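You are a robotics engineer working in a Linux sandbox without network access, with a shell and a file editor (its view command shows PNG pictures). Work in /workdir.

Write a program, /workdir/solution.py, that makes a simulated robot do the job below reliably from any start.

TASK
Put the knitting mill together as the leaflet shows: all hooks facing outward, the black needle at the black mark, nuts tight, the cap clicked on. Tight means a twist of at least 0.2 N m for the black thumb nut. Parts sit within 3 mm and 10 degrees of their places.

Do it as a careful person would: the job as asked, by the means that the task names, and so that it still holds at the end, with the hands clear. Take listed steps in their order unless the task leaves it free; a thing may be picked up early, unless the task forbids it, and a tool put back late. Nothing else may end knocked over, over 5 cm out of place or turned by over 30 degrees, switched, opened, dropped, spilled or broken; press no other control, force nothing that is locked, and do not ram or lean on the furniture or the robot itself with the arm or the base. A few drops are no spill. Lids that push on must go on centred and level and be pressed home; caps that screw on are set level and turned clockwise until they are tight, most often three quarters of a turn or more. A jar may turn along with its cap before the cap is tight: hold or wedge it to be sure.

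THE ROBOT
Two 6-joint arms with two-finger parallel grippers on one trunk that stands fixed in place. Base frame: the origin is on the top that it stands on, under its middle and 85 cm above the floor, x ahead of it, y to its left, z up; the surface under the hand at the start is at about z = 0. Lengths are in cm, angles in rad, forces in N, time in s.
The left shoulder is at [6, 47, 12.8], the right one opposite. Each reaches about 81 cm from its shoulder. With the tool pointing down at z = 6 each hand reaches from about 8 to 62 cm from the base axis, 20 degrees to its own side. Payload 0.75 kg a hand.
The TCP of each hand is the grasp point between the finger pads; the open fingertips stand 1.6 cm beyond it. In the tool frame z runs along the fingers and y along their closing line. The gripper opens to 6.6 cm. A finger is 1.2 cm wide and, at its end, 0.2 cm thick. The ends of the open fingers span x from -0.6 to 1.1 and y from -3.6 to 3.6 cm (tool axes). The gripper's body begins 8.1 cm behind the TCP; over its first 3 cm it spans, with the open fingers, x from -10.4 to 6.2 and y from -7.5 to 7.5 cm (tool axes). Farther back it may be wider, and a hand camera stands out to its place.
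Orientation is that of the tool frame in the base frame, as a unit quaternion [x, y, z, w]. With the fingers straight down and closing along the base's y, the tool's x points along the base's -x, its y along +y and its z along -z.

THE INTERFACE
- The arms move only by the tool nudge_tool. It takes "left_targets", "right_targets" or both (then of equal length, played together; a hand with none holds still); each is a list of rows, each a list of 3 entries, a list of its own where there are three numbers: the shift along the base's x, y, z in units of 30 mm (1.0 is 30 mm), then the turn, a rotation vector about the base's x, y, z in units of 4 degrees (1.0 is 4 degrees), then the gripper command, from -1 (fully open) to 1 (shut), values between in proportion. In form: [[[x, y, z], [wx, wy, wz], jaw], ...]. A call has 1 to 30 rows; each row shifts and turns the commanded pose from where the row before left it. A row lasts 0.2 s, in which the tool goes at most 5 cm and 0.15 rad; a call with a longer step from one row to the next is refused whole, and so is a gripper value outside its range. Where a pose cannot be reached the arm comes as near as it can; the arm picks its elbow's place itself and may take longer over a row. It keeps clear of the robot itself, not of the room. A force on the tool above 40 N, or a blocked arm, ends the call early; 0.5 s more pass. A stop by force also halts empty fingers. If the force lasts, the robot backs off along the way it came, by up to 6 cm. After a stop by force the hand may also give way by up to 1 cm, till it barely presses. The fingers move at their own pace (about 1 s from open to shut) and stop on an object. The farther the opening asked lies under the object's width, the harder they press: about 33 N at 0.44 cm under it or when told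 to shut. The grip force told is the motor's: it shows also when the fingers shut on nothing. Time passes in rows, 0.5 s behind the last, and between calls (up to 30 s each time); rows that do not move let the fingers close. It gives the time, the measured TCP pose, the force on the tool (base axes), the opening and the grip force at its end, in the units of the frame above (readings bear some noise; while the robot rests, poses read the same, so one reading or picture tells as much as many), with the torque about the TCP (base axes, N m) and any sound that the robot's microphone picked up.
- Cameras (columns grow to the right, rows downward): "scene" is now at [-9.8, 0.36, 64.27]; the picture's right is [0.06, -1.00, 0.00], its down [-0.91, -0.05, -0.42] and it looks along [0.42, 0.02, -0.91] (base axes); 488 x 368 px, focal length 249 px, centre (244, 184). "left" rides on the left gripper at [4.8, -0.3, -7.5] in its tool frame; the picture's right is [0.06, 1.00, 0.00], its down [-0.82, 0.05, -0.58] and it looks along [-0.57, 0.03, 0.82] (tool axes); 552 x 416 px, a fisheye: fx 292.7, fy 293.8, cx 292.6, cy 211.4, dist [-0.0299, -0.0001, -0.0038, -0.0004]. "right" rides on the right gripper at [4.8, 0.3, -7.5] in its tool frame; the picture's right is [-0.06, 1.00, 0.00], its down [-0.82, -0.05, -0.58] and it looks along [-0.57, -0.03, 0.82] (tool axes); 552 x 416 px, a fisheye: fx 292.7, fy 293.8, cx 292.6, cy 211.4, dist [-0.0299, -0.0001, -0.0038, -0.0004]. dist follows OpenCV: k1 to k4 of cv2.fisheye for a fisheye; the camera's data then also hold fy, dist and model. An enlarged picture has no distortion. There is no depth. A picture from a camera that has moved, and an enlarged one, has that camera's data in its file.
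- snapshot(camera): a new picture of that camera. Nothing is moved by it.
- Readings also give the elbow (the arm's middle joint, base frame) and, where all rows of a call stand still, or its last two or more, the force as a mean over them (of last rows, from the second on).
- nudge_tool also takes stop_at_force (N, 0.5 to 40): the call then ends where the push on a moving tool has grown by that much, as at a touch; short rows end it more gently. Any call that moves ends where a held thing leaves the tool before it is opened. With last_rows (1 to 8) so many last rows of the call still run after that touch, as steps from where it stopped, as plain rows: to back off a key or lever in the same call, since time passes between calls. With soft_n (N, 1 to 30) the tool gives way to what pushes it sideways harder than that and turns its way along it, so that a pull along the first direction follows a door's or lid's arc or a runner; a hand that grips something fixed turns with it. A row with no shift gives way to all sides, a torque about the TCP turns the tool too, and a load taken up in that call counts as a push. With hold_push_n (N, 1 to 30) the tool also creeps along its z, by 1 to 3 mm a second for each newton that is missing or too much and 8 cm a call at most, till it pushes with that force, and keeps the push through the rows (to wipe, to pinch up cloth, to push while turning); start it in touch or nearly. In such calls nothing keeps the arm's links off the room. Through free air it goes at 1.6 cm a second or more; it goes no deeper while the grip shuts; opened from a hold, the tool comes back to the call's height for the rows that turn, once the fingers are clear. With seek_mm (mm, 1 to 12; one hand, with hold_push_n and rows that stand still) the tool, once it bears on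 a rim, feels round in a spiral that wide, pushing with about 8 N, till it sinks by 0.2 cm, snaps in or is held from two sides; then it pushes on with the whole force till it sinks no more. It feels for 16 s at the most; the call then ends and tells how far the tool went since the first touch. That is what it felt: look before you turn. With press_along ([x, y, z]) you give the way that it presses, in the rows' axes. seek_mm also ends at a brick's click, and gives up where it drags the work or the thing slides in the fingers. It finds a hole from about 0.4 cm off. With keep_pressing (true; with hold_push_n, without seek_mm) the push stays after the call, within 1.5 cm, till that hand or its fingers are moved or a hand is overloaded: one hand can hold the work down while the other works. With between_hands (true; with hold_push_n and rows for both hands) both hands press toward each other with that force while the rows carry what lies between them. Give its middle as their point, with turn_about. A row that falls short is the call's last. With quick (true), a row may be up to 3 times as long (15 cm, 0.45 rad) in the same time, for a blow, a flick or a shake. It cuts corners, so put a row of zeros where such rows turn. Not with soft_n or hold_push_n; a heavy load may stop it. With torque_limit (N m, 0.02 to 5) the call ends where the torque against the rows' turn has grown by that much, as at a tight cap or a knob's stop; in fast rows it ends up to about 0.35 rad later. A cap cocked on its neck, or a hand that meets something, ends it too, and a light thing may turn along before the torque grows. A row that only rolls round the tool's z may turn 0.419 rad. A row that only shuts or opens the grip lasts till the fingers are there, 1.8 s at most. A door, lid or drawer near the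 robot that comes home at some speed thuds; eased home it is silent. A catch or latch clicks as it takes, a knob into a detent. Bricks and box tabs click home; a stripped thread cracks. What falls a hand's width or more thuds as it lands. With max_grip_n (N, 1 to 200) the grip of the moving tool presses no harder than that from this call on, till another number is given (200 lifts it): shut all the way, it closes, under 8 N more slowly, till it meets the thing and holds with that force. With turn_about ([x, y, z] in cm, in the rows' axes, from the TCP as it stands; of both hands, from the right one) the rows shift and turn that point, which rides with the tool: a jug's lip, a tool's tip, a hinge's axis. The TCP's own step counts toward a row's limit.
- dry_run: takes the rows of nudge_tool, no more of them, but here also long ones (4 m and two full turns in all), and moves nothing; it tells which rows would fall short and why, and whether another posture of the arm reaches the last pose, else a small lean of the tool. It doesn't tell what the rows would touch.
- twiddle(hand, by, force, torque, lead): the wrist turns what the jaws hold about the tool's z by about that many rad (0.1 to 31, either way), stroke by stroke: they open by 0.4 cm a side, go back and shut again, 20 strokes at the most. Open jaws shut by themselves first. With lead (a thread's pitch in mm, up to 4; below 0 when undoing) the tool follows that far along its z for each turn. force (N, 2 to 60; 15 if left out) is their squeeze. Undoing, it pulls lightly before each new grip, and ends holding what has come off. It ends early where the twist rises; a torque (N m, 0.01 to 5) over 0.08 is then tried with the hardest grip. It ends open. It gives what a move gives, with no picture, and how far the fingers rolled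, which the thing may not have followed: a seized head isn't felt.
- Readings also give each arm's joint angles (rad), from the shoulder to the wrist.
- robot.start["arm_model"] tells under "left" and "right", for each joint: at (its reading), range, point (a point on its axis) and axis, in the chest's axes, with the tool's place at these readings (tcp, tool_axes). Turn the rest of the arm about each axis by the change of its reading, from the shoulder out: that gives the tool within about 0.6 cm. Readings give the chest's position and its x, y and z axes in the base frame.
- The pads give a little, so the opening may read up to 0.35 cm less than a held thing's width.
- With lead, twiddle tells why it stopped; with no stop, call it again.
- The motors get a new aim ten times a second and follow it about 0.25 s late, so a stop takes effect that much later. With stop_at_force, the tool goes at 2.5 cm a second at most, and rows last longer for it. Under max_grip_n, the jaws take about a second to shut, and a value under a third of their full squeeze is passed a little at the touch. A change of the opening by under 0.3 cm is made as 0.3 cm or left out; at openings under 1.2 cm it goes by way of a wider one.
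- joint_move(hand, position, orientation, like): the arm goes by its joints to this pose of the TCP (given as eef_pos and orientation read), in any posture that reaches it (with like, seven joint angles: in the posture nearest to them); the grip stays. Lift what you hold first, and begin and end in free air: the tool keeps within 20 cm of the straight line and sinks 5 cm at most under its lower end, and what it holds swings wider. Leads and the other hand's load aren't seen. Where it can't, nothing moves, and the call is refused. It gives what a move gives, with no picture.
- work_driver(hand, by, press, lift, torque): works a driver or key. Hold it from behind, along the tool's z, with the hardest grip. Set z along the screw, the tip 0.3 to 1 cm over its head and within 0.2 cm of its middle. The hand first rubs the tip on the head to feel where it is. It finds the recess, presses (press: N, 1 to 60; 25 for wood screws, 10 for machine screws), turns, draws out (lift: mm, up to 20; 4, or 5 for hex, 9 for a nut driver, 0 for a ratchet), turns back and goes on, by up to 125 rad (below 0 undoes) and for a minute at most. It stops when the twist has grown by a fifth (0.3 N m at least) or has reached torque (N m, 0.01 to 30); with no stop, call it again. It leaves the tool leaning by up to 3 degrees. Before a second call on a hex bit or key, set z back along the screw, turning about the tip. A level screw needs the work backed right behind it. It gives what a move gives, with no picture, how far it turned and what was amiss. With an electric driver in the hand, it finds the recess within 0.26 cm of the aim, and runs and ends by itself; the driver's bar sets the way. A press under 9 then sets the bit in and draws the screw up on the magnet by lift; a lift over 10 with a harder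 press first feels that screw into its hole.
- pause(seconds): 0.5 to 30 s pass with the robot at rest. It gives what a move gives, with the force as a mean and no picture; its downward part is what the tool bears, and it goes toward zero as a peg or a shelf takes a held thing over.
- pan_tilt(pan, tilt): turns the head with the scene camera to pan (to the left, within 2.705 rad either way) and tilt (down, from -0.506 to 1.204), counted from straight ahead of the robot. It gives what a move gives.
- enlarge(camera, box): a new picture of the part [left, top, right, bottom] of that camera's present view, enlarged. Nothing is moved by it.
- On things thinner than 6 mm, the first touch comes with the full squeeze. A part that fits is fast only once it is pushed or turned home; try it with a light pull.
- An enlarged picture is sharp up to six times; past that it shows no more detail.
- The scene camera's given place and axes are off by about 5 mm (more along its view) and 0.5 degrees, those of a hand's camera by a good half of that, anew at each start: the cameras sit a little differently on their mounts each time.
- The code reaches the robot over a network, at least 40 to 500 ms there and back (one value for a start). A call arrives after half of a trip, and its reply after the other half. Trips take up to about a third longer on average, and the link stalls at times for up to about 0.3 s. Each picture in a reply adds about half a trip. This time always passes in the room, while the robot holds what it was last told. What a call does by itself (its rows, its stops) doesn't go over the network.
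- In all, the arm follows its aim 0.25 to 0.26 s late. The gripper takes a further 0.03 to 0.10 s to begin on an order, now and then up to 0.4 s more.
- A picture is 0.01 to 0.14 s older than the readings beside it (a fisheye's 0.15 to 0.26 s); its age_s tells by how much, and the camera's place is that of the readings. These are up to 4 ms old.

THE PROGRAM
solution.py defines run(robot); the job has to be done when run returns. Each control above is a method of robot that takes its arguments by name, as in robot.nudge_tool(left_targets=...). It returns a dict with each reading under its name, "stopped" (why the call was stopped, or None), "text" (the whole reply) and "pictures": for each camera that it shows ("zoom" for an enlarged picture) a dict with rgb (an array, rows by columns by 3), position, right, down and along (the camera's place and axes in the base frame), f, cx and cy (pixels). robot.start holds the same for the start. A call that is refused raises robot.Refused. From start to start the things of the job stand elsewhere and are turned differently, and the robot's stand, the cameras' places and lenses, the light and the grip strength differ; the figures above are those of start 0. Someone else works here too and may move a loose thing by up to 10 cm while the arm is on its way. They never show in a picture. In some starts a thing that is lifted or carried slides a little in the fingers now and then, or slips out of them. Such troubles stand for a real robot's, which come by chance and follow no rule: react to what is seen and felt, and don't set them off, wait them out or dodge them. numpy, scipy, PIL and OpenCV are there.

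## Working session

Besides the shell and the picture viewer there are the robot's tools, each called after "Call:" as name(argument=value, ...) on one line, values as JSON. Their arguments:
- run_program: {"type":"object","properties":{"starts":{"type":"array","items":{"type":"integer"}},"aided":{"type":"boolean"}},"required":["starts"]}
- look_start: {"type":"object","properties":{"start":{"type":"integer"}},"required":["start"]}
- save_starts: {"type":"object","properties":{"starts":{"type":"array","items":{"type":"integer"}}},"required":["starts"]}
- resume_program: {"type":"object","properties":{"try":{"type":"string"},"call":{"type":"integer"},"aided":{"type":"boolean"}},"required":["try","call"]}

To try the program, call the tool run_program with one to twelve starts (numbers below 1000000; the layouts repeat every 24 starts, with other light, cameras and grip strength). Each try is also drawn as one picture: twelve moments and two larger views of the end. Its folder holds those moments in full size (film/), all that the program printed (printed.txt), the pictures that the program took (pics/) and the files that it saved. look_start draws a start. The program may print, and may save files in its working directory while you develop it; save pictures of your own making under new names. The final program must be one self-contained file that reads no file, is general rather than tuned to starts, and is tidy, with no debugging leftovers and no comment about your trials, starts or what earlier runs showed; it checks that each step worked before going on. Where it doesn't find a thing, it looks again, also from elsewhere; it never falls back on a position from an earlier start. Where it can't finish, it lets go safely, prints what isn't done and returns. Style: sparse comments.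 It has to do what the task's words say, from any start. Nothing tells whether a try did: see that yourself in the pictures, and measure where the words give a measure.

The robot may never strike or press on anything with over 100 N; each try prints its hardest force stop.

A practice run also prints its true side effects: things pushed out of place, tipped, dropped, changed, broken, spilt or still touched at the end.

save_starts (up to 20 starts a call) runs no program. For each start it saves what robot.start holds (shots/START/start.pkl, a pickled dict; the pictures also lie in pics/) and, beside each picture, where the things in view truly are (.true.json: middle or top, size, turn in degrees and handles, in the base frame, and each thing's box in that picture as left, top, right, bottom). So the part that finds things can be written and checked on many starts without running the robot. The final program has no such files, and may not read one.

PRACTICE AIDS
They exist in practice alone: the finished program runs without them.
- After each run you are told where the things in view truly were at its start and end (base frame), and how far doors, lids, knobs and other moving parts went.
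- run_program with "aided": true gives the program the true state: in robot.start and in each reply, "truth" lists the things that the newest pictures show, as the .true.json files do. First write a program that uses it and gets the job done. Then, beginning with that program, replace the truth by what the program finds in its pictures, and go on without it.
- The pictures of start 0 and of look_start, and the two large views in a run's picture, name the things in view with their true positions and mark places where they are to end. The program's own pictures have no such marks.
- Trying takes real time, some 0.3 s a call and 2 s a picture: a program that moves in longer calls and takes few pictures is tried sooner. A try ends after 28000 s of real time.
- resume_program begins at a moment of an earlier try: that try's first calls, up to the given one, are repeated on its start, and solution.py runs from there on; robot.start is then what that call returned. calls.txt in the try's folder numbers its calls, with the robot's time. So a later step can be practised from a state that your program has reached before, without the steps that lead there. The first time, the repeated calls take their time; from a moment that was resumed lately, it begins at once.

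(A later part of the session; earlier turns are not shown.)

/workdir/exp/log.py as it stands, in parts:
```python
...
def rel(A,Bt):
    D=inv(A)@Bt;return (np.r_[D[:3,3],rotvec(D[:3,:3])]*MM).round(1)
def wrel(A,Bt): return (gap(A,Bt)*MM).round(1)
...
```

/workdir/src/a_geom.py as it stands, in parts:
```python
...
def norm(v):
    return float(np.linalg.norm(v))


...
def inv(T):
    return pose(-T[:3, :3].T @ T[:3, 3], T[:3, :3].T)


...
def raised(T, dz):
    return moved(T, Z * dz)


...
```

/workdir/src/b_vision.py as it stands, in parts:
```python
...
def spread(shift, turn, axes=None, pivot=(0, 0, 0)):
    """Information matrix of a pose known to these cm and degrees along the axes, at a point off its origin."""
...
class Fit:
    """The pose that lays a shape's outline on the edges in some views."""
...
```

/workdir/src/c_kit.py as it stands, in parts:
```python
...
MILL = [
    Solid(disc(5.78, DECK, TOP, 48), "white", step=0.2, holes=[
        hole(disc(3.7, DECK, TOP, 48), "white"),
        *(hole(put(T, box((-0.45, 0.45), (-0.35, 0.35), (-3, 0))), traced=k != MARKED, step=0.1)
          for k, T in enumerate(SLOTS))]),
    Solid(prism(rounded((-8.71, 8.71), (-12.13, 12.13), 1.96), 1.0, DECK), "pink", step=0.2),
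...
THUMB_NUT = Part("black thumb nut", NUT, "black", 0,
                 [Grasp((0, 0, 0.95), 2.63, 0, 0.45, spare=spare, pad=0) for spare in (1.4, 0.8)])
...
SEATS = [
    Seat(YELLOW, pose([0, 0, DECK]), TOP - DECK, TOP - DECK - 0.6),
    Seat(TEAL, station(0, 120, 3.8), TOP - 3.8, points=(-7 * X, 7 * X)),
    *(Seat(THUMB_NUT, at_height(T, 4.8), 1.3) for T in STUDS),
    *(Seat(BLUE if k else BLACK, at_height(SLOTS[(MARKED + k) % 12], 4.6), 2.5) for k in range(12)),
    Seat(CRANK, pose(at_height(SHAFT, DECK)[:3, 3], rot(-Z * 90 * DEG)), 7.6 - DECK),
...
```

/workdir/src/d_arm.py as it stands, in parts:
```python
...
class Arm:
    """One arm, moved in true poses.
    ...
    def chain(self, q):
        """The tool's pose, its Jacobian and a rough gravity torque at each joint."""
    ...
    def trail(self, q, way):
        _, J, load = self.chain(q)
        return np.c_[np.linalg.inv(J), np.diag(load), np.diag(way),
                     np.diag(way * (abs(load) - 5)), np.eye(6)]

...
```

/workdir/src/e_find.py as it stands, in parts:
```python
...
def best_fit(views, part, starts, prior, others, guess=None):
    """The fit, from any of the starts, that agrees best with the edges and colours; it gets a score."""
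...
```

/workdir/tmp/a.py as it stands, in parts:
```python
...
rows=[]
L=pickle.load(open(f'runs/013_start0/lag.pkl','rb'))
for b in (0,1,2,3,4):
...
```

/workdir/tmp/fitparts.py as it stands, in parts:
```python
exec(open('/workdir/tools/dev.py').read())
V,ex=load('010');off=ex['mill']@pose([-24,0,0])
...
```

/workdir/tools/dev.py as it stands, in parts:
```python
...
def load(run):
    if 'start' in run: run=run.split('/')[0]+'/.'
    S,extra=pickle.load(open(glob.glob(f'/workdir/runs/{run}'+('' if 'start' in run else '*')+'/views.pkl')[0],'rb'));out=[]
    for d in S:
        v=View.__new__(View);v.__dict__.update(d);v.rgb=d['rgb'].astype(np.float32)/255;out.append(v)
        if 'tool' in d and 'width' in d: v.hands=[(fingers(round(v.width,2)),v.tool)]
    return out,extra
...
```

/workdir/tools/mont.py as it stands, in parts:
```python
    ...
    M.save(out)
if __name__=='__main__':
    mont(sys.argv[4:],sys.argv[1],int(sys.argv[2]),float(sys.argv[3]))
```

View /workdir/tmp/m.png

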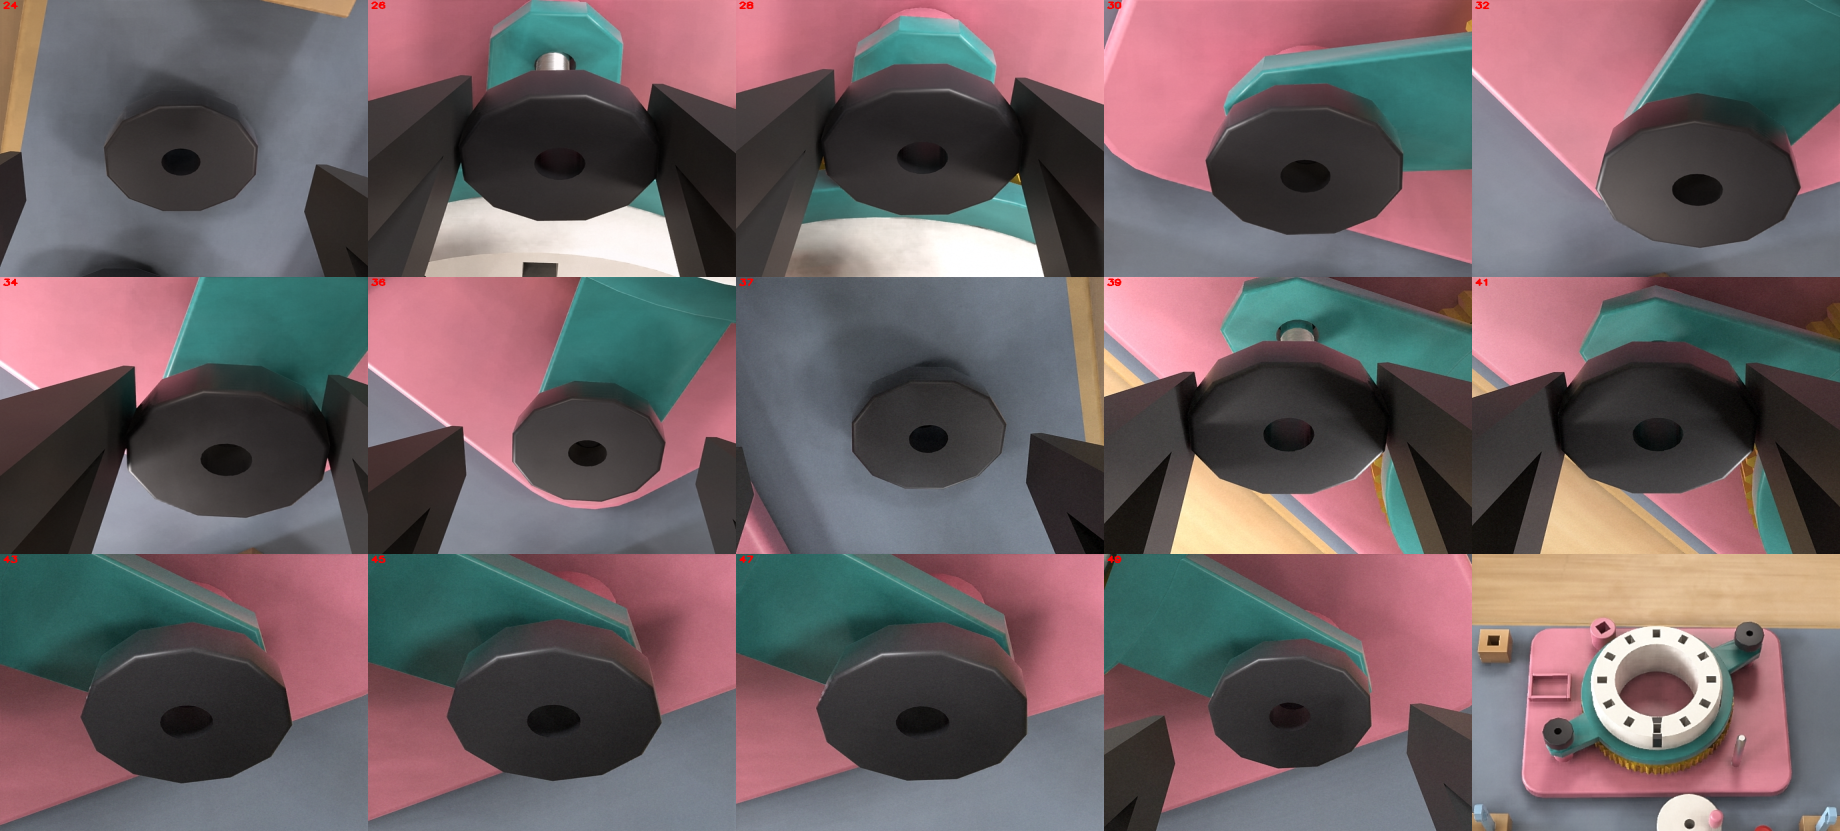

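```bash
cd /workdir && cat > tmp/v.py <<'E'
exec(open('tools/dev.py').read());exec(open('exp/log.py').read())
V,e=load('016_start0');mill=e['mill']
oth=[(s.part.shape,mill@s.T) for s in SEATS[:4]]
f=Fit([V[-1]],MILL,mill,spread([.5,.5,.01],[.01,.01,2]),oth,(8,5,3,2));print('mill moved',rel(mill,f.T),f.share)
for s in SEATS[2:4]:
    T=f.T@s.T;g=best_fit([V[-1]],THUMB_NUT,[raised(T,z) for z in (0,.4,.8)],spread([.01,.01,1],[.3,.3,1]),[(MILL,f.T)]);print(wrel(T,g.T),g.share)
E
python3 tmp/v.py
cat > tools/lagfit.py <<'E'
# replays the logged moves with variants of the lag filter
exec(open('/workdir/tools/dev.py').read())
class R: pass
def replay(path,tool=True,qb=0,ql=.7e-3,qt=4e-3,r=1.2e-3,upto=10**9,show=False):
    L=pickle.load(open(path+'/lag.pkl','rb'))[:upto];rb=R();rb.start=pickle.load(open('/workdir/shots/0/start.pkl','rb'))
    A={s:Arm(rb,s) for s in('left','right')};out=[]
    for e in L:
        if len(e)<8: continue
        side,q0,qs,aim,way,driven,free,q=e;a=A[side]
        if not free: continue
        H=a.trail(q,way)
        T,J,_=a.chain(q);H[:,:6]=np.linalg.inv(J)
        if tool: H[:,3:6]=H[:,3:6]@T[:3,:3]
        seen=aim-q;res=(seen-H@a.lag)*driven;travel=norm(q[:5]-q0[:5])
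        out.append((travel,*(J@res)[:3]*10,*res*1e3))
        H,seen=H[driven],seen[driven]
        a.lag_cov[24:,24:]+=np.eye(6)*(ql**2+qt**2*min(travel,1));a.lag_cov[12:18,12:18]+=np.eye(6)*qb**2*min(travel,1)
        g=a.lag_cov@H.T@np.linalg.inv(H@a.lag_cov@H.T+np.eye(len(H))*r**2);a.lag=a.lag+g@(seen-H@a.lag);a.lag_cov=a.lag_cov-g@H@a.lag_cov
    o=np.array(out)[8:];big=o[:,0]>.15
    if show:
        for a in A.values(): print(a.lag[:6],(a.lag[6:]*1e3).round(1))
    return 'big %s small %s | %s'%(np.sqrt((o[big,1:4]**2).mean(0)).round(2),np.sqrt((o[~big,1:4]**2).mean(0)).round(2),np.sqrt((o[~big,4:]**2).mean(0)).round(1))
if __name__=='__main__':
    p='/workdir/runs/016_start0';n=int(sys.argv[1])
    for k in (dict(tool=False),dict(show=True),dict(qb=2e-3),dict(qt=2e-3),dict(r=2e-3),dict(r=2e-3,ql=.3e-3),dict(r=2.5e-3,ql=.3e-3,qb=2e-3,qt=3e-3)): print(k,replay(p,upto=n,**k))
E
python3 -c "
import pickle;L=pickle.load(open('runs/016_start0/lag.pkl','rb'));print(len(L),''.join(('L' if e[0]=='left' else 'R') if e[6] else '.' for e in L))"; python3 tools/lagfit.py 82
```

```text
mill moved [-3.   0.2  0.1 -0.  -0.   0.8] 0.5909552882264771
[ 0.  -0.   4.8  0.1  0.  -0. ] 0.6824485326875191
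[ 0.   0.   6.8 -0.1  0.   0.1] 0.6949802111768767
103 LLRRLLLLLLLLRRRRRRRRLLL..LLLLLLLLLLLLL....LRRR..RRRRRRRRRRRRR.......RLLL..LLLLL....LRRR..RRRRRRRRR....R
{'tool': False} big [2.52 2.18 3.72] small [0.71 1.08 1.38] | [3.  1.9 4.3 7.5 3.9 4.7]
[ 0.01  -0.309 -0.416 -0.006  0.01   0.01 ] [ 0.  -0.9 -2.3  0.3  0.9  0.   2.7 11.4  3.7  1.8  0.7  2.8  0.  -2.1 -1.5  0.   0.   0.   3.5 -9.5  2.9 -1.7  3.4 12.9]
[ 0.088 -0.123 -0.538 -0.002  0.015  0.003] [  0.   -2.   -1.4   2.4   4.7   0.    2.3  13.1   3.8   1.2   2.5   2.2   0.    0.1  -1.    0.    0.    0.  -10.5   0.4   0.7   0.3   0.7 -12.9]
{'show': True} big [1.7  1.46 3.11] small [0.62 0.94 2.24] | [2.  4.8 4.7 2.8 3.5 3.7]
{'qb': 0.002} big [1.66 1.63 3.09] small [0.76 1.02 2.13] | [2.1 4.3 4.9 3.2 3.5 3.9]
{'qt': 0.002} big [1.73 1.43 2.91] small [0.66 0.91 2.35] | [1.9 5.  4.5 2.6 3.4 3.6]
{'r': 0.002} big [1.7  1.41 3.05] small [0.67 0.91 2.1 ] | [1.9 4.5 4.6 2.7 3.5 3.7]
{'r': 0.002, 'ql': 0.0003} big [1.71 1.41 3.04] small [0.68 0.97 2.12] | [1.9 4.5 4.8 2.7 3.5 3.7]
{'r': 0.0025, 'ql': 0.0003, 'qb': 0.002, 'qt': 0.003} big [1.66 1.53 2.89] small [0.81 0.98 1.98] | [2.1 4.1 4.8 2.8 3.4 4. ]
```

```bash
cd /workdir && ls && wc -l src/*.py exp/log.py exp/e16.py && cat src/a_geom.py src/b_vision.py
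```

```text
exp
mk.sh
pics
runs
shots
solution.py
src
start0
tmp
tools
   99 src/a_geom.py
  265 src/b_vision.py
  164 src/c_kit.py
  275 src/d_arm.py
  189 src/e_find.py
  175 src/f_bench.py
   64 src/g_plan.py
   96 src/h_work.py
   24 exp/log.py
   21 exp/e16.py
 1372 total
"""Assembles the knitting mill. Lengths are in cm, poses are 4 x 4 matrices."""
import functools

import cv2
import numpy as np
from scipy import ndimage
from scipy.optimize import least_squares
from scipy.spatial import ConvexHull
from scipy.spatial.transform import Rotation

X, Y, Z = np.eye(3)
DEG = np.pi / 180
DOWN = np.diag([-1.0, 1.0, -1.0])


class Trouble(Exception):
    pass


def unit(v):
    return v / (np.linalg.norm(v, axis=-1, keepdims=True) + 1e-12)


def norm(v):
    return float(np.linalg.norm(v))


def wrap(a, period=2 * np.pi):
    return (a + period / 2) % period - period / 2


def rot(w):
    a = norm(w)
    if a < 1e-12:
        return np.eye(3)
    x, y, z = np.asarray(w) / a
    k = np.array([[0, -z, y], [z, 0, -x], [-y, x, 0]])
    return np.eye(3) + np.sin(a) * k + (1 - np.cos(a)) * k @ k


def rotvec(R):
    return Rotation.from_matrix(R).as_rotvec()


def pose(p=(0, 0, 0), R=None):
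    T = np.eye(4)
    T[:3, 3] = p
    if R is not None:
        T[:3, :3] = R
    return T


def inv(T):
    return pose(-T[:3, :3].T @ T[:3, 3], T[:3, :3].T)


def put(T, P):
    return np.asarray(P, float) @ T[:3, :3].T + T[:3, 3]


def spin(a):
    return pose(R=rot(Z * a))


def heading(v):
    return float(np.arctan2(v[1], v[0]))


def radial(a):
    return np.stack([np.cos(a), np.sin(a), 0 * a], -1)


def gap(A, B):
    """Shift and turn, in the outer axes, that lead from pose A to pose B."""
    return np.r_[B[:3, 3] - A[:3, 3], rotvec(B[:3, :3] @ A[:3, :3].T)]


def moved(T, d):
    d = np.r_[d, np.zeros(6 - len(d))]
    return pose(T[:3, 3] + d[:3], rot(d[3:]) @ T[:3, :3])


def raised(T, dz):
    return moved(T, Z * dz)


def at_height(T, z):
    return raised(T, z - T[2, 3])


def tilt(T):
    return float(np.arccos(np.clip(T[2, 2], -1, 1)))


def hand_pose(p, yaw=0.0, lean=0.0):
    """A hand over p, its camera behind it as seen along yaw, its fingers leaning ahead (degrees)."""
    return pose(p, rot(Z * yaw * DEG) @ rot(-Y * lean * DEG) @ DOWN)


# ---------------------------------------------------------------- vision

# hue and its tolerance in degrees, the saturations where the colour begins and is sure, their change with hue
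HUES = {"pink": (343, 22, 0.09, 0.15, 0), "red": (0, 14, 0.45, 0.62, 0), "orange": (22, 12, 0.55, 0.66, 0.015),
        "yellow": (48, 17, 0.37, 0.52, -0.02), "green": (108, 34, 0.17, 0.27, 0), "teal": (173, 19, 0.23, 0.36, 0),
        "blue": (207, 28, 0.07, 0.11, 0), "wood": (32, 12, 0.15, 0.24, 0)}
BLOOM = 0.4  # pixels by which the brighter side spreads over an edge, per unit of contrast


def ramp(v, low, high):
    return np.clip((v - low) / (high - low), 0, 1)


def likeness(colour, rgb, around=0.62):
    """How much each pixel looks like the colour, from 0 to 1, amid things as bright as around."""
    h, s, v = np.moveaxis(cv2.cvtColor(rgb.astype(np.float32), cv2.COLOR_RGB2HSV), -1, 0)
    if colour == "white":
        return ramp(v, 0.4, 0.65) * ramp(s, 0.3, 0.16)
    if colour == "black":
        return ramp(v / around, 0.8, 0.56) * ramp(s * v, 0.16, 0.08)
    hue, width, faint, sure, slope = HUES[colour]
    off = wrap(h - hue, 360)
    return ramp(abs(off), 1.3 * width, 0.8 * width) * ramp(s - slope * off, faint, sure) * ramp(v, 0.08, 0.18)


class View:
    def __init__(self, picture):
        self.rgb = np.asarray(picture["rgb"], np.float32) / 255
        axes = np.array([picture["right"], picture["down"], picture["along"]], float).T
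        self.T = pose(picture["position"], Rotation.from_matrix(axes).as_matrix())
        self.f = np.array([picture["f"], picture.get("fy", picture["f"])], float)
        self.c = np.array([picture["cx"], picture["cy"]], float) - 0.5
        self.dist = picture["dist"] if picture.get("model") == "fisheye" else None
        self.size = np.array(self.rgb.shape[1::-1])
        self.hands = []

    def stretch(self, angle):
        return 1 + sum(k * angle ** (2 * i + 2) for i, k in enumerate(self.dist))

    def project(self, P):
        Q = put(inv(self.T), P)
        if self.dist is None:
            return Q[..., :2] / np.maximum(Q[..., 2:], 1e-3) * self.f + self.c
        angle = np.minimum(np.arccos(np.clip(unit(Q)[..., 2:], -1, 1)), 1.5)
        return unit(Q[..., :2]) * angle * self.stretch(angle) * self.f + self.c

    def rays(self, uv):
        m = (np.asarray(uv, float) - self.c) / self.f
        if self.dist is None:
            d = np.concatenate([m, np.ones_like(m[..., :1])], -1)
        else:
            angle = r = np.linalg.norm(m, axis=-1, keepdims=True)
            for _ in range(6):
                angle = r / self.stretch(angle)
            d = np.concatenate([unit(m) * np.sin(angle), np.cos(angle)], -1)
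        return unit(d @ self.T[:3, :3].T)

    def on_plane(self, uv, z):
        d = self.rays(uv)
        return self.T[:3, 3] + d * (z - self.T[2, 3]) / np.minimum(d[..., 2:], -1e-3)

    def shows(self, uv, margin=3):
        inside = ((uv > margin) & (uv < self.size - 1 - margin)).all(-1)
        if self.dist is not None:
            inside &= np.linalg.norm((uv - self.c) / self.f, axis=-1) < 0.93
        return inside

    def box(self, around, zoom):
        half = self.size / zoom / 2
        middle = np.clip(self.project(around), half, self.size - half)
        return np.r_[middle - half, middle + half].round().astype(int).tolist()

    def scale(self, P):
        """Pixels to the cm at a point."""
        return self.f[0] / norm(P - self.T[:3, 3])

    def mask(self, colour):
        rgb = cv2.GaussianBlur(self.rgb, (0, 0), 0.7)
        if colour == "white":
            return ramp(rgb.min(2) / np.percentile(rgb.min(2), 99.5), 0.74, 0.88) * likeness(colour, rgb)
        if colour != "black":
            return likeness(colour, rgb)
        grey = ramp(np.ptp(rgb, axis=2) / (rgb.max(2) + 0.02), 0.36, 0.26) * (rgb.min(2) < 0.8)
        reach = 2.5 * self.f[0] / self.T[2, 3]
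        weight = grey * rgb.max(2) ** 2 + 1e-3
        around = ndimage.uniform_filter(weight * rgb.max(2), 2 * reach) / ndimage.uniform_filter(weight, 2 * reach)
        return likeness(colour, rgb, np.maximum(around, 0.3))

    def sample(self, uv):
        uv = uv.astype(np.float32)
        return cv2.remap(self.rgb, uv[..., 0], uv[..., 1], cv2.INTER_CUBIC,
                         borderMode=cv2.BORDER_REPLICATE).clip(0, 1)


class Solid:
    """A convex body less some convex holes, with points strewn along its edges."""

    def __init__(self, corners, colour, holes=(), step=0.15, traced=True):
        self.corners = corners = np.asarray(corners, float)
        self.colour, self.holes, self.traced = colour, holes, traced
        hull = ConvexHull(corners)
        self.planes = np.unique(hull.equations.round(5), axis=0)
        self.middle = (corners.min(0) + corners.max(0)) / 2
        self.radius = np.linalg.norm(corners - self.middle, axis=1).max()
        rows = []
        for i, others in enumerate(hull.neighbors):
            for k, j in enumerate(others):
                n, m = hull.equations[i, :3], hull.equations[j, :3]
                if j > i and n @ m < 0.9999:
                    a, b = corners[np.delete(hull.simplices[i], k)]
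                    count = max(1, round(norm(b - a) / step))
                    rows += [(a + (b - a) * (t + 0.5) / count, (b - a) / count, n, m)
                             for t in range(count)]
        self.edges = np.array(rows)
        rims = [h.edges[abs(self.depth(h.edges[:, 0])) < 2e-3] for h in holes if h.traced]
        self.rims = np.concatenate(rims) if rims else self.edges[:0]

    def depth(self, P):
        return -(P @ self.planes[:, :3].T + self.planes[:, 3]).max(-1)

    def inset(self, P):
        """How far points lie within the outline, seen from above."""
        sides = self.planes[abs(self.planes[:, 2]) < 0.01]
        return -(P @ sides[:, :3].T + sides[:, 3]).max(-1)

    def span(self, eye, rays):
        slope = rays @ self.planes[:, :3].T
        slope[abs(slope) < 1e-9] = 1e-9
        t = -(self.planes[:, :3] @ eye + self.planes[:, 3]) / slope
        return np.where(slope < 0, t, -1e9).max(1), np.where(slope > 0, t, 1e9).min(1)

    def hit(self, eye, rays):
        enter, leave = self.span(eye, rays)
        colours = np.full(len(rays), self.colour, object)
        for hole in self.holes:
            a, b = hole.span(eye, rays)
            through = (a < enter + 0.01) & (b > enter) & (b > a)
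            enter = np.where(through, b, enter)
            colours[through] = hole.colour
        return np.where((enter < leave - 0.01) & (enter > 0), enter, np.inf), colours

    def outline(self, eye):
        to_eye = eye - self.edges[:, 0]
        front = (self.edges[:, 2:] * to_eye[:, None]).sum(-1) > 0
        return np.concatenate([self.edges[front[:, 0] != front[:, 1]], self.rims])[:, :2]


def cast(things, eye, rays):
    """Distance and colour of what each ray meets first among (solids, pose) pairs."""
    depth = np.full(len(rays), np.inf)
    colours = np.full(len(rays), "", object)
    for solids, T in things:
        e, d = put(inv(T), eye), rays @ T[:3, :3]
        for solid in solids:
            v = solid.middle - e
            near = np.flatnonzero(v @ v - (d @ v) ** 2 < solid.radius ** 2)
            if len(near):
                t, c = solid.hit(e, d[near])
                first = t < depth[near]
                depth[near[first]], colours[near[first]] = t[first], c[first]
    return depth, colours


def contour(view, shape, T, others):
    """Outline points of the shape that the view should show, with the colours beside them."""
    eye = view.T[:3, 3]
    parts = [(s.outline(put(inv(T), eye)), s.colour) for s in shape if s.traced]
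    edges = np.concatenate([e for e, _ in parts])
    own = np.concatenate([np.full(len(e), c, object) for e, c in parts])
    P, run = put(T, edges[:, 0]), edges[:, 1] @ T[:3, :3].T
    uv = view.project(P)
    length = np.linalg.norm(view.project(P + run) - uv, axis=1)
    keep = view.shows(uv) & (np.diff(np.floor(np.cumsum(length) / 2.5), prepend=0) > 0)
    local, P, run, own = edges[keep, 0], P[keep], run[keep], own[keep]
    distance = np.linalg.norm(P - eye, axis=1)
    ray = unit(P - eye)
    side = unit(np.cross(ray, run)) * 1.3 / view.f[0]
    depth, colours = cast([(shape, T)] + list(others), eye,
                          unit(np.concatenate([ray, ray + side, ray - side])))
    (_, plus, minus), depth = colours.reshape(3, -1), depth.reshape(3, -1)
    keep = (depth[0] > distance - 0.12) & ((plus == own) != (minus == own))
    keep &= np.where(plus == own, depth[2], depth[1]) > distance - 0.5
    side[plus == own] *= -1
    uv = view.project(P)
    tangent = unit(view.project(P + 0.1 * run) - uv)
    normal = tangent[:, ::-1] * [1, -1]
    normal *= np.sign(((view.project(P + side * distance[:, None]) - uv) * normal).sum(1))[:, None]
    beyond = np.where(plus == own, minus, plus)
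    return local[keep], uv[keep], normal[keep], own[keep], beyond[keep]


def find_edges(view, uv, normal, own, beyond, reach):
    """The best colour edge along each normal: its offset in pixels, weight and contrast."""
    steps = np.arange(-reach - 2.5, reach + 2.6, 0.5)
    line = uv[:, None] + normal[:, None] * steps[:, None]
    aside = normal[:, None, ::-1] * [1, -1]
    rgb = sum(view.sample(line + k * aside) for k in (-0.8, 0, 0.8)) / 3
    slope = np.linalg.norm(ndimage.gaussian_filter1d(rgb, 1.3, 1, order=1), axis=2)
    like = np.zeros(slope.shape)
    for colour in set(own):
        like[own == colour] = likeness(colour, rgb[own == colour], rgb[own == colour].max((1, 2))[:, None] + 0.01)
    dark = beyond == "hole"
    light = rgb[dark].mean(2)
    like[dark] = ramp(light / (light.max(1, keepdims=True) + 1e-3), 0.45, 0.9)
    fall = np.maximum(like[:, 1:-9] - like[:, 9:-1], like[:, 3:-7] - like[:, 7:-3]).clip(0, 1)
    left, mid, right = slope[:, 4:-6], slope[:, 5:-5], slope[:, 6:-4]
    weight = ramp(fall, 0.1, 0.5) * ramp(mid, 0.008, 0.03) * ((mid >= left) & (mid > right))
    best = (weight * np.sqrt(mid) * np.exp(-(steps[5:-5] / reach) ** 2)).argmax(1)
    light = np.log(rgb.mean(2) + 0.05)
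    a, b, c, w, contrast = (v[np.arange(len(uv)), best]
                            for v in (left, mid, right, weight, light[:, 1:-9] - light[:, 9:-1]))
    return steps[5:-5][best] + 0.25 * (a - c) / np.minimum(a - 2 * b + c, -1e-6), w, contrast


def spread(shift, turn, axes=None, pivot=(0, 0, 0)):
    """Information matrix of a pose known to these cm and degrees along the axes, at a point off its origin."""
    sigma = np.r_[np.ones(3) * shift, np.ones(3) * turn * DEG]
    B = np.kron(np.eye(2), np.eye(3) if axes is None else axes[:3, :3])
    lever = np.eye(6)
    lever[:3, 3:] = np.cross(np.eye(3), pivot).T
    return lever.T @ B @ np.diag(sigma ** -2.0) @ B.T @ lever


class Fit:
    """The pose that lays a shape's outline on the edges in some views."""

    def __init__(self, views, shape, guess, prior, others=(), reaches=(7, 4, 2.5, 2), start=None):
        self.T = guess if start is None else start
        self.info, self.share, self.count, self.bloom = np.zeros((6, 6)), 0.0, 0.0, BLOOM
        for reach in reaches:
            found = []
            for view in views:
                local, uv, normal, own, beyond = contour(view, shape, self.T, view.hands + list(others))
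                if len(uv):
                    offset, weight, contrast = find_edges(view, uv, normal, own, beyond, reach)
                    found.append((view, local, uv + normal * offset[:, None], normal, weight, contrast))
            if not found:
                return
            self.settle(found, guess, prior, reach)
        self.found = found

    def settle(self, found, guess, prior, reach):
        weight, contrast = (np.concatenate([f[k] for f in found]) for k in (4, 5))
        for scale in np.maximum(reach * np.array([1.0, 0.6, 0.4, 0.3]), 0.7):
            J, miss = [], []
            for view, local, target, normal, _, _ in found:
                P = put(self.T, local)
                uv = view.project(P)
                g = np.stack([((view.project(P + 1e-3 * e) - uv) * normal).sum(1) for e in (X, Y, Z)], 1)
                J.append(1e3 * np.c_[g, np.cross(P - self.T[:3, 3], g)])
                miss.append(((target - uv) * normal).sum(1))
            J, miss = np.c_[np.concatenate(J), contrast], np.concatenate(miss) - self.bloom * contrast
            w = weight / (1 + (miss / scale) ** 2) ** 2
            trust = w / (0.6 + 0.12 * reach) ** 2
            H = J.T @ (J * trust[:, None])
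            H[6, 6] += 25
            self.info = H[:6, :6] - np.outer(H[6, :6], H[6, :6]) / H[6, 6]
            H[:6, :6] += prior
            pull = J.T @ (miss * trust) + np.r_[prior @ gap(self.T, guess), 25 * (BLOOM - self.bloom)]
            step = np.linalg.solve(H, pull)
            self.T, self.bloom = moved(self.T, step[:6]), self.bloom + step[6]
        self.count = float(w.sum())
        self.share = self.count / len(w)
```

```bash
cd /workdir && cat src/c_kit.py
```

```text
# ---------------------------------------------------------------- the kit's shapes

def prism(outline, low, high):
    return np.array([[x, y, z] for z in (low, high) for x, y in outline])


def box(x, y, z):
    return np.array([[a, b, c] for a in x for b in y for c in z], float)


def disc(radius, low, high, sides=32, at=(0, 0)):
    return prism(radius * radial(np.arange(sides) * 2 * np.pi / sides)[:, :2] + at, low, high)


def rounded(x, y, radius):
    a = np.linspace(0, np.pi / 2, 6)
    return [(cx + sx * radius * (np.cos(t) - 1), cy + sy * radius * (np.sin(t) - 1))
            for cx, sx in zip(x, (-1, 1)) for cy, sy in zip(y, (-1, 1)) for t in a]


def hole(corners, colour="hole", traced=True, step=0.15):
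    return Solid(corners, colour, step=step, traced=traced)


@functools.lru_cache(64)
def fingers(width):
    wedge = np.r_[box((-0.12, 0.88), (-0.02, 0.15), [1.5]), box((-1.9, 1.9), (0.49, 2.33), [-3.5])]
    root = np.r_[box((-1.9, 2.0), (0.49, 3.6), [-3.5]), box((-2.9, 3.7), (0.8, 4.0), [-6.3])]
    return [Solid((corners + Y * width / 2) * [1, side, 1], "black", step=step, traced=corners is wedge)
            for corners, step in ((wedge, 0.12), (root, 9)) for side in (-1, 1)]


OPEN = 6.6
PALM = [Solid(box((-10.4, 6.2), (-7.5, 7.5), (-13, -8.1)), "black", step=9, traced=False),
        Solid(box((2.5, 7.0), (-2.5, 2.5), (-8.1, -7.0)), "black", step=9, traced=False)]


def station(radius, degrees, z):
    return pose(radius * radial(degrees * DEG) + z * Z, rot(Z * degrees * DEG))


BOARD, DECK, TOP = 0.9, 2.25, 7.1
SLOTS = [station(4.8, 30 * k, TOP) for k in range(12)]
MARKED = 6
MARK = box((-5.6, -5.4), (-0.15, 0.15), [TOP])
STUDS = [station(9.8, 120, 6.1), station(9.8, -60, 6.1)]
SHAFT = station(9.28, 230, 7.6)
SOCKET = station(8.8, 35, 4.5)
FRAME = pose([1.75, 9.93, 2.9])
MILL = [
    Solid(disc(5.78, DECK, TOP, 48), "white", step=0.2, holes=[
        hole(disc(3.7, DECK, TOP, 48), "white"),
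        *(hole(put(T, box((-0.45, 0.45), (-0.35, 0.35), (-3, 0))), traced=k != MARKED, step=0.1)
          for k, T in enumerate(SLOTS))]),
    Solid(prism(rounded((-8.71, 8.71), (-12.13, 12.13), 1.96), 1.0, DECK), "pink", step=0.2),
    Solid(put(SOCKET, disc(1.18, -2.3, 0)), "pink", [hole(put(SOCKET, box((-0.55, 0.55), (-0.55, 0.55), (-2, 0))))]),
    *(Solid(put(T, disc(0.4, -3.8, 0, 8)), "steel", traced=False) for T in (*STUDS, SHAFT)),
]


def needle(colour):
    profiles = ([(-0.4, 0.3), (0.4, 0.3), (0.4, 5), (0, 5.6), (-0.4, 5.6)],
                [(-0.4, 5.6), (0, 5.6), (0, 6.62), (-0.4, 6.62)],
                [(-0.4, 6.62), (0.9, 6.62), (0.6, 7.1), (-0.1, 7.1)],
                [(0.55, 6.62), (0.9, 6.62), (0.9, 5.93), (0.7, 5.93)])
    pieces = [prism(p, -0.3, 0.3)[:, [0, 2, 1]] for p in profiles]
    pieces[0] = np.r_[pieces[0], box((-0.25, 0.25), (-0.15, 0.15), [0])]
    return [Solid(corners, colour, step=0.06) for corners in pieces]


def ring(colour, outer, height):
    return Solid(disc(outer, 0, height, 48), colour, [hole(disc(5.9, 0, height, 48), colour)])


LUG = [(6.5, -1.27), (10.27, -1.27), (11.1, -0.54), (11.1, 0.54), (10.27, 1.27), (6.5, 1.27)]
GEAR_RING = [ring("yellow", 6.88, 1.4)]
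CLAMP_RING = [ring("teal", 6.9, 1)] + [
    Solid(prism(LUG, 0, 1) * [s, 1, 1], "teal", [hole(disc(0.39, 0, 1, 16, (9.8 * s, 0)), step=0.06)]) for s in (-1, 1)]
NUT = [Solid(disc(1.315, 0.4, 1.5, 24), "black", [hole(disc(0.335, 0.4, 1.5, 16), step=0.05)], step=0.06)]
BLUE_NEEDLE, BLACK_NEEDLE = needle("blue"), needle("black")
RACK = [Solid(box((-1.3, 1.3), (-10.4, 10.4), (0, 2)), "wood", step=0.1)]
RACK_HOLES = np.arange(-9, 9.1, 3.6)
BLOCK = [Solid(box((-1.3, 1.3), (-1.3, 1.3), (0, 2)), "wood", step=0.1)]
WHEEL = [Solid(disc(2.72, 3.35, 4.35), "white", [hole(disc(0.46, 3.35, 4.35, 16), step=0.06)], step=0.1),
         Solid(disc(2.22, 0, 1.3), "white", step=0.1), Solid(disc(0.9, 1.3, 3.35, 12), "white", traced=False),
         Solid(disc(0.52, 4.35, 6.45, 16, (2.07, 0)), "pink", step=0.08)]
CAP = [Solid(np.r_[disc(0.85, 0, 1.2, 24), disc(0.5, 1.2, 1.5, 24)], "red", step=0.05)]
COUNTER = [Solid(box((-1.6, 1.6), (-1, 1), (0, 2.2)), "orange", step=0.08),
           Solid(box((-1.15, 1.15), (-0.6, 0.6), (2.1, 2.21)), "label", traced=False)]
GUIDE = [Solid(corners, "green", step=0.07) for corners in (
    np.r_[box((-0.5, 0.5), (-0.5, 0.5), (0.3, 8.5)), box((-0.35, 0.35), (-0.35, 0.35), [0])],
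    box((0.5, 2.07), (-0.45, 0.45), (7.7, 8.5)), disc(0.63, 7.7, 8.5, 24, (2.07, 0)))]


class Grasp:
    """The hand's pose in a part's frame: the pads meet at centre, and the fingertips go deep beyond it."""

    def __init__(self, centre, width, yaw, deep, pitch=0, spare=1.4, pad=0.38, cost=0.0):
        self.centre, self.width, self.opening = np.array(centre, float), width, min(OPEN, width + spare)
        self.T = hand_pose(centre, yaw, pitch) @ pose([-pad, 0, deep - 1.5])
        self.cost = cost + 0.5 * (1.4 - spare)


class Part:
    """A kind of loose part: its looks, the turn after which it is the same, how it may lie and be held."""

    def __init__(self, name, shape, colours, period, grasps, lying=()):
        self.name, self.shape, self.colours, self.period, self.grasps = name, shape, colours.split(), period, grasps
        self.corners = np.concatenate([s.corners for s in shape])
        self.middle = (self.corners.min(0) + self.corners.max(0)) / 2
        self.radius = np.linalg.norm(self.corners - self.middle, axis=1).max()
        self.turns = [spin(a * DEG) for a in range(0, 360, period or 20)]
        rolls = [pose(R=rot(w * 90 * DEG)) for w in (0 * Z, *lying)]
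        self.rests = [raised(T, BOARD - put(T, self.corners)[:, 2].min()) for T in rolls]


def side_grasps(heights, width, thickness):
    """Grasps across a lying bar, leaning so that it can be stood up afterwards."""
    return [Grasp((0, 0, z), width, yaw, (thickness / 2 - 0.08 - 0.5 * np.sin(lean * DEG)) / np.cos(lean * DEG),
                  side * (90 - lean), spare, cost=0.1 * i + 0.02 * abs(lean - 40))
            for i, z in enumerate(heights) for yaw in (90, -90) for side in (1, -1)
            for lean in (0, 20, 30, 40, 50) for spare in (1.4, 0.8)]


NEEDLE_GRASPS = [Grasp((0.08, 0, 5.9), 0.6, 180, 0.6), Grasp((-0.1, 0, 5.9), 0.6, 0, 0.6, cost=1.5),
                 *side_grasps((4.4,), 0.8, 0.7)]
YELLOW = Part("yellow gear ring", GEAR_RING, "yellow", 0, [Grasp((6.45, 0, 1.05), 1.05, yaw, 0.3) for yaw in (90, -90)])
TEAL = Part("teal clamp ring", CLAMP_RING, "teal", 180,
            [Grasp((8, 0, 0.55), 2.54, 180, 0.35), Grasp((8.2, 0, 0.55), 2.54, 0, 0.35, cost=1.5)])
THUMB_NUT = Part("black thumb nut", NUT, "black", 0,
                 [Grasp((0, 0, 0.95), 2.63, 0, 0.45, spare=spare, pad=0) for spare in (1.4, 0.8)])
BLACK = Part("black needle", BLACK_NEEDLE, "black", 360, NEEDLE_GRASPS, (X, -X))
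BLUE = Part("blue needle", BLUE_NEEDLE, "blue", 360, NEEDLE_GRASPS, (X, -X))
CRANK = Part("white crank wheel", WHEEL, "white pink", 360,
             [Grasp((0, 0, 3.85), 5.44, yaw, 0.4, pad=0.3, cost=0.3 * (1 - np.cos(yaw * DEG)) * (abs(yaw) > 120))
              for yaw in range(-180, 180, 15)])
RED = Part("red cap", CAP, "red", 0, [Grasp((0, 0, 0.7), 1.7, 0, 0.4, spare=spare, pad=0.3) for spare in (1.4, 0.8)])
ORANGE = Part("orange row counter", COUNTER, "orange", 180,
              [Grasp((0, 0, 1.55), width, yaw, 0.45, pitch, cost=0.02 * abs(pitch) + 0.1 * width)
               for yaw, width in ((0, 2.0), (90, 3.2)) for pitch in range(-45, 46, 15)])
GREEN = Part("green yarn guide", GUIDE, "green", 360,
             [Grasp((0, 0, 7.4), 1.0, yaw, 0.6, pitch, cost=0.02 * abs(pitch) + 0.3 * (yaw == 0))
              for yaw in (0, 180) for pitch in (0, -20, 20)] + side_grasps((4.8, 5.6, 4.0), 1.0, 1.0), (X, -X))


class Seat:
    """Where a part ends, in the mill's frame; it first touches at entry above that and is let go at release."""

    def __init__(self, part, T, entry, release=0.0, points=((0, 0, 0),)):
        self.part, self.T, self.entry, self.release, self.points = part, T, entry, release, points


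SEATS = [
    Seat(YELLOW, pose([0, 0, DECK]), TOP - DECK, TOP - DECK - 0.6),
    Seat(TEAL, station(0, 120, 3.8), TOP - 3.8, points=(-7 * X, 7 * X)),
    *(Seat(THUMB_NUT, at_height(T, 4.8), 1.3) for T in STUDS),
    *(Seat(BLUE if k else BLACK, at_height(SLOTS[(MARKED + k) % 12], 4.6), 2.5) for k in range(12)),
    Seat(CRANK, pose(at_height(SHAFT, DECK)[:3, 3], rot(-Z * 90 * DEG)), 7.6 - DECK),
    Seat(RED, at_height(SHAFT, 6.6), 1.0),
    Seat(ORANGE, at_height(FRAME, DECK) @ spin(90 * DEG), 2.9 - DECK),
    Seat(GREEN, at_height(SOCKET, 2.5) @ spin(np.pi), 2.0),
]
```

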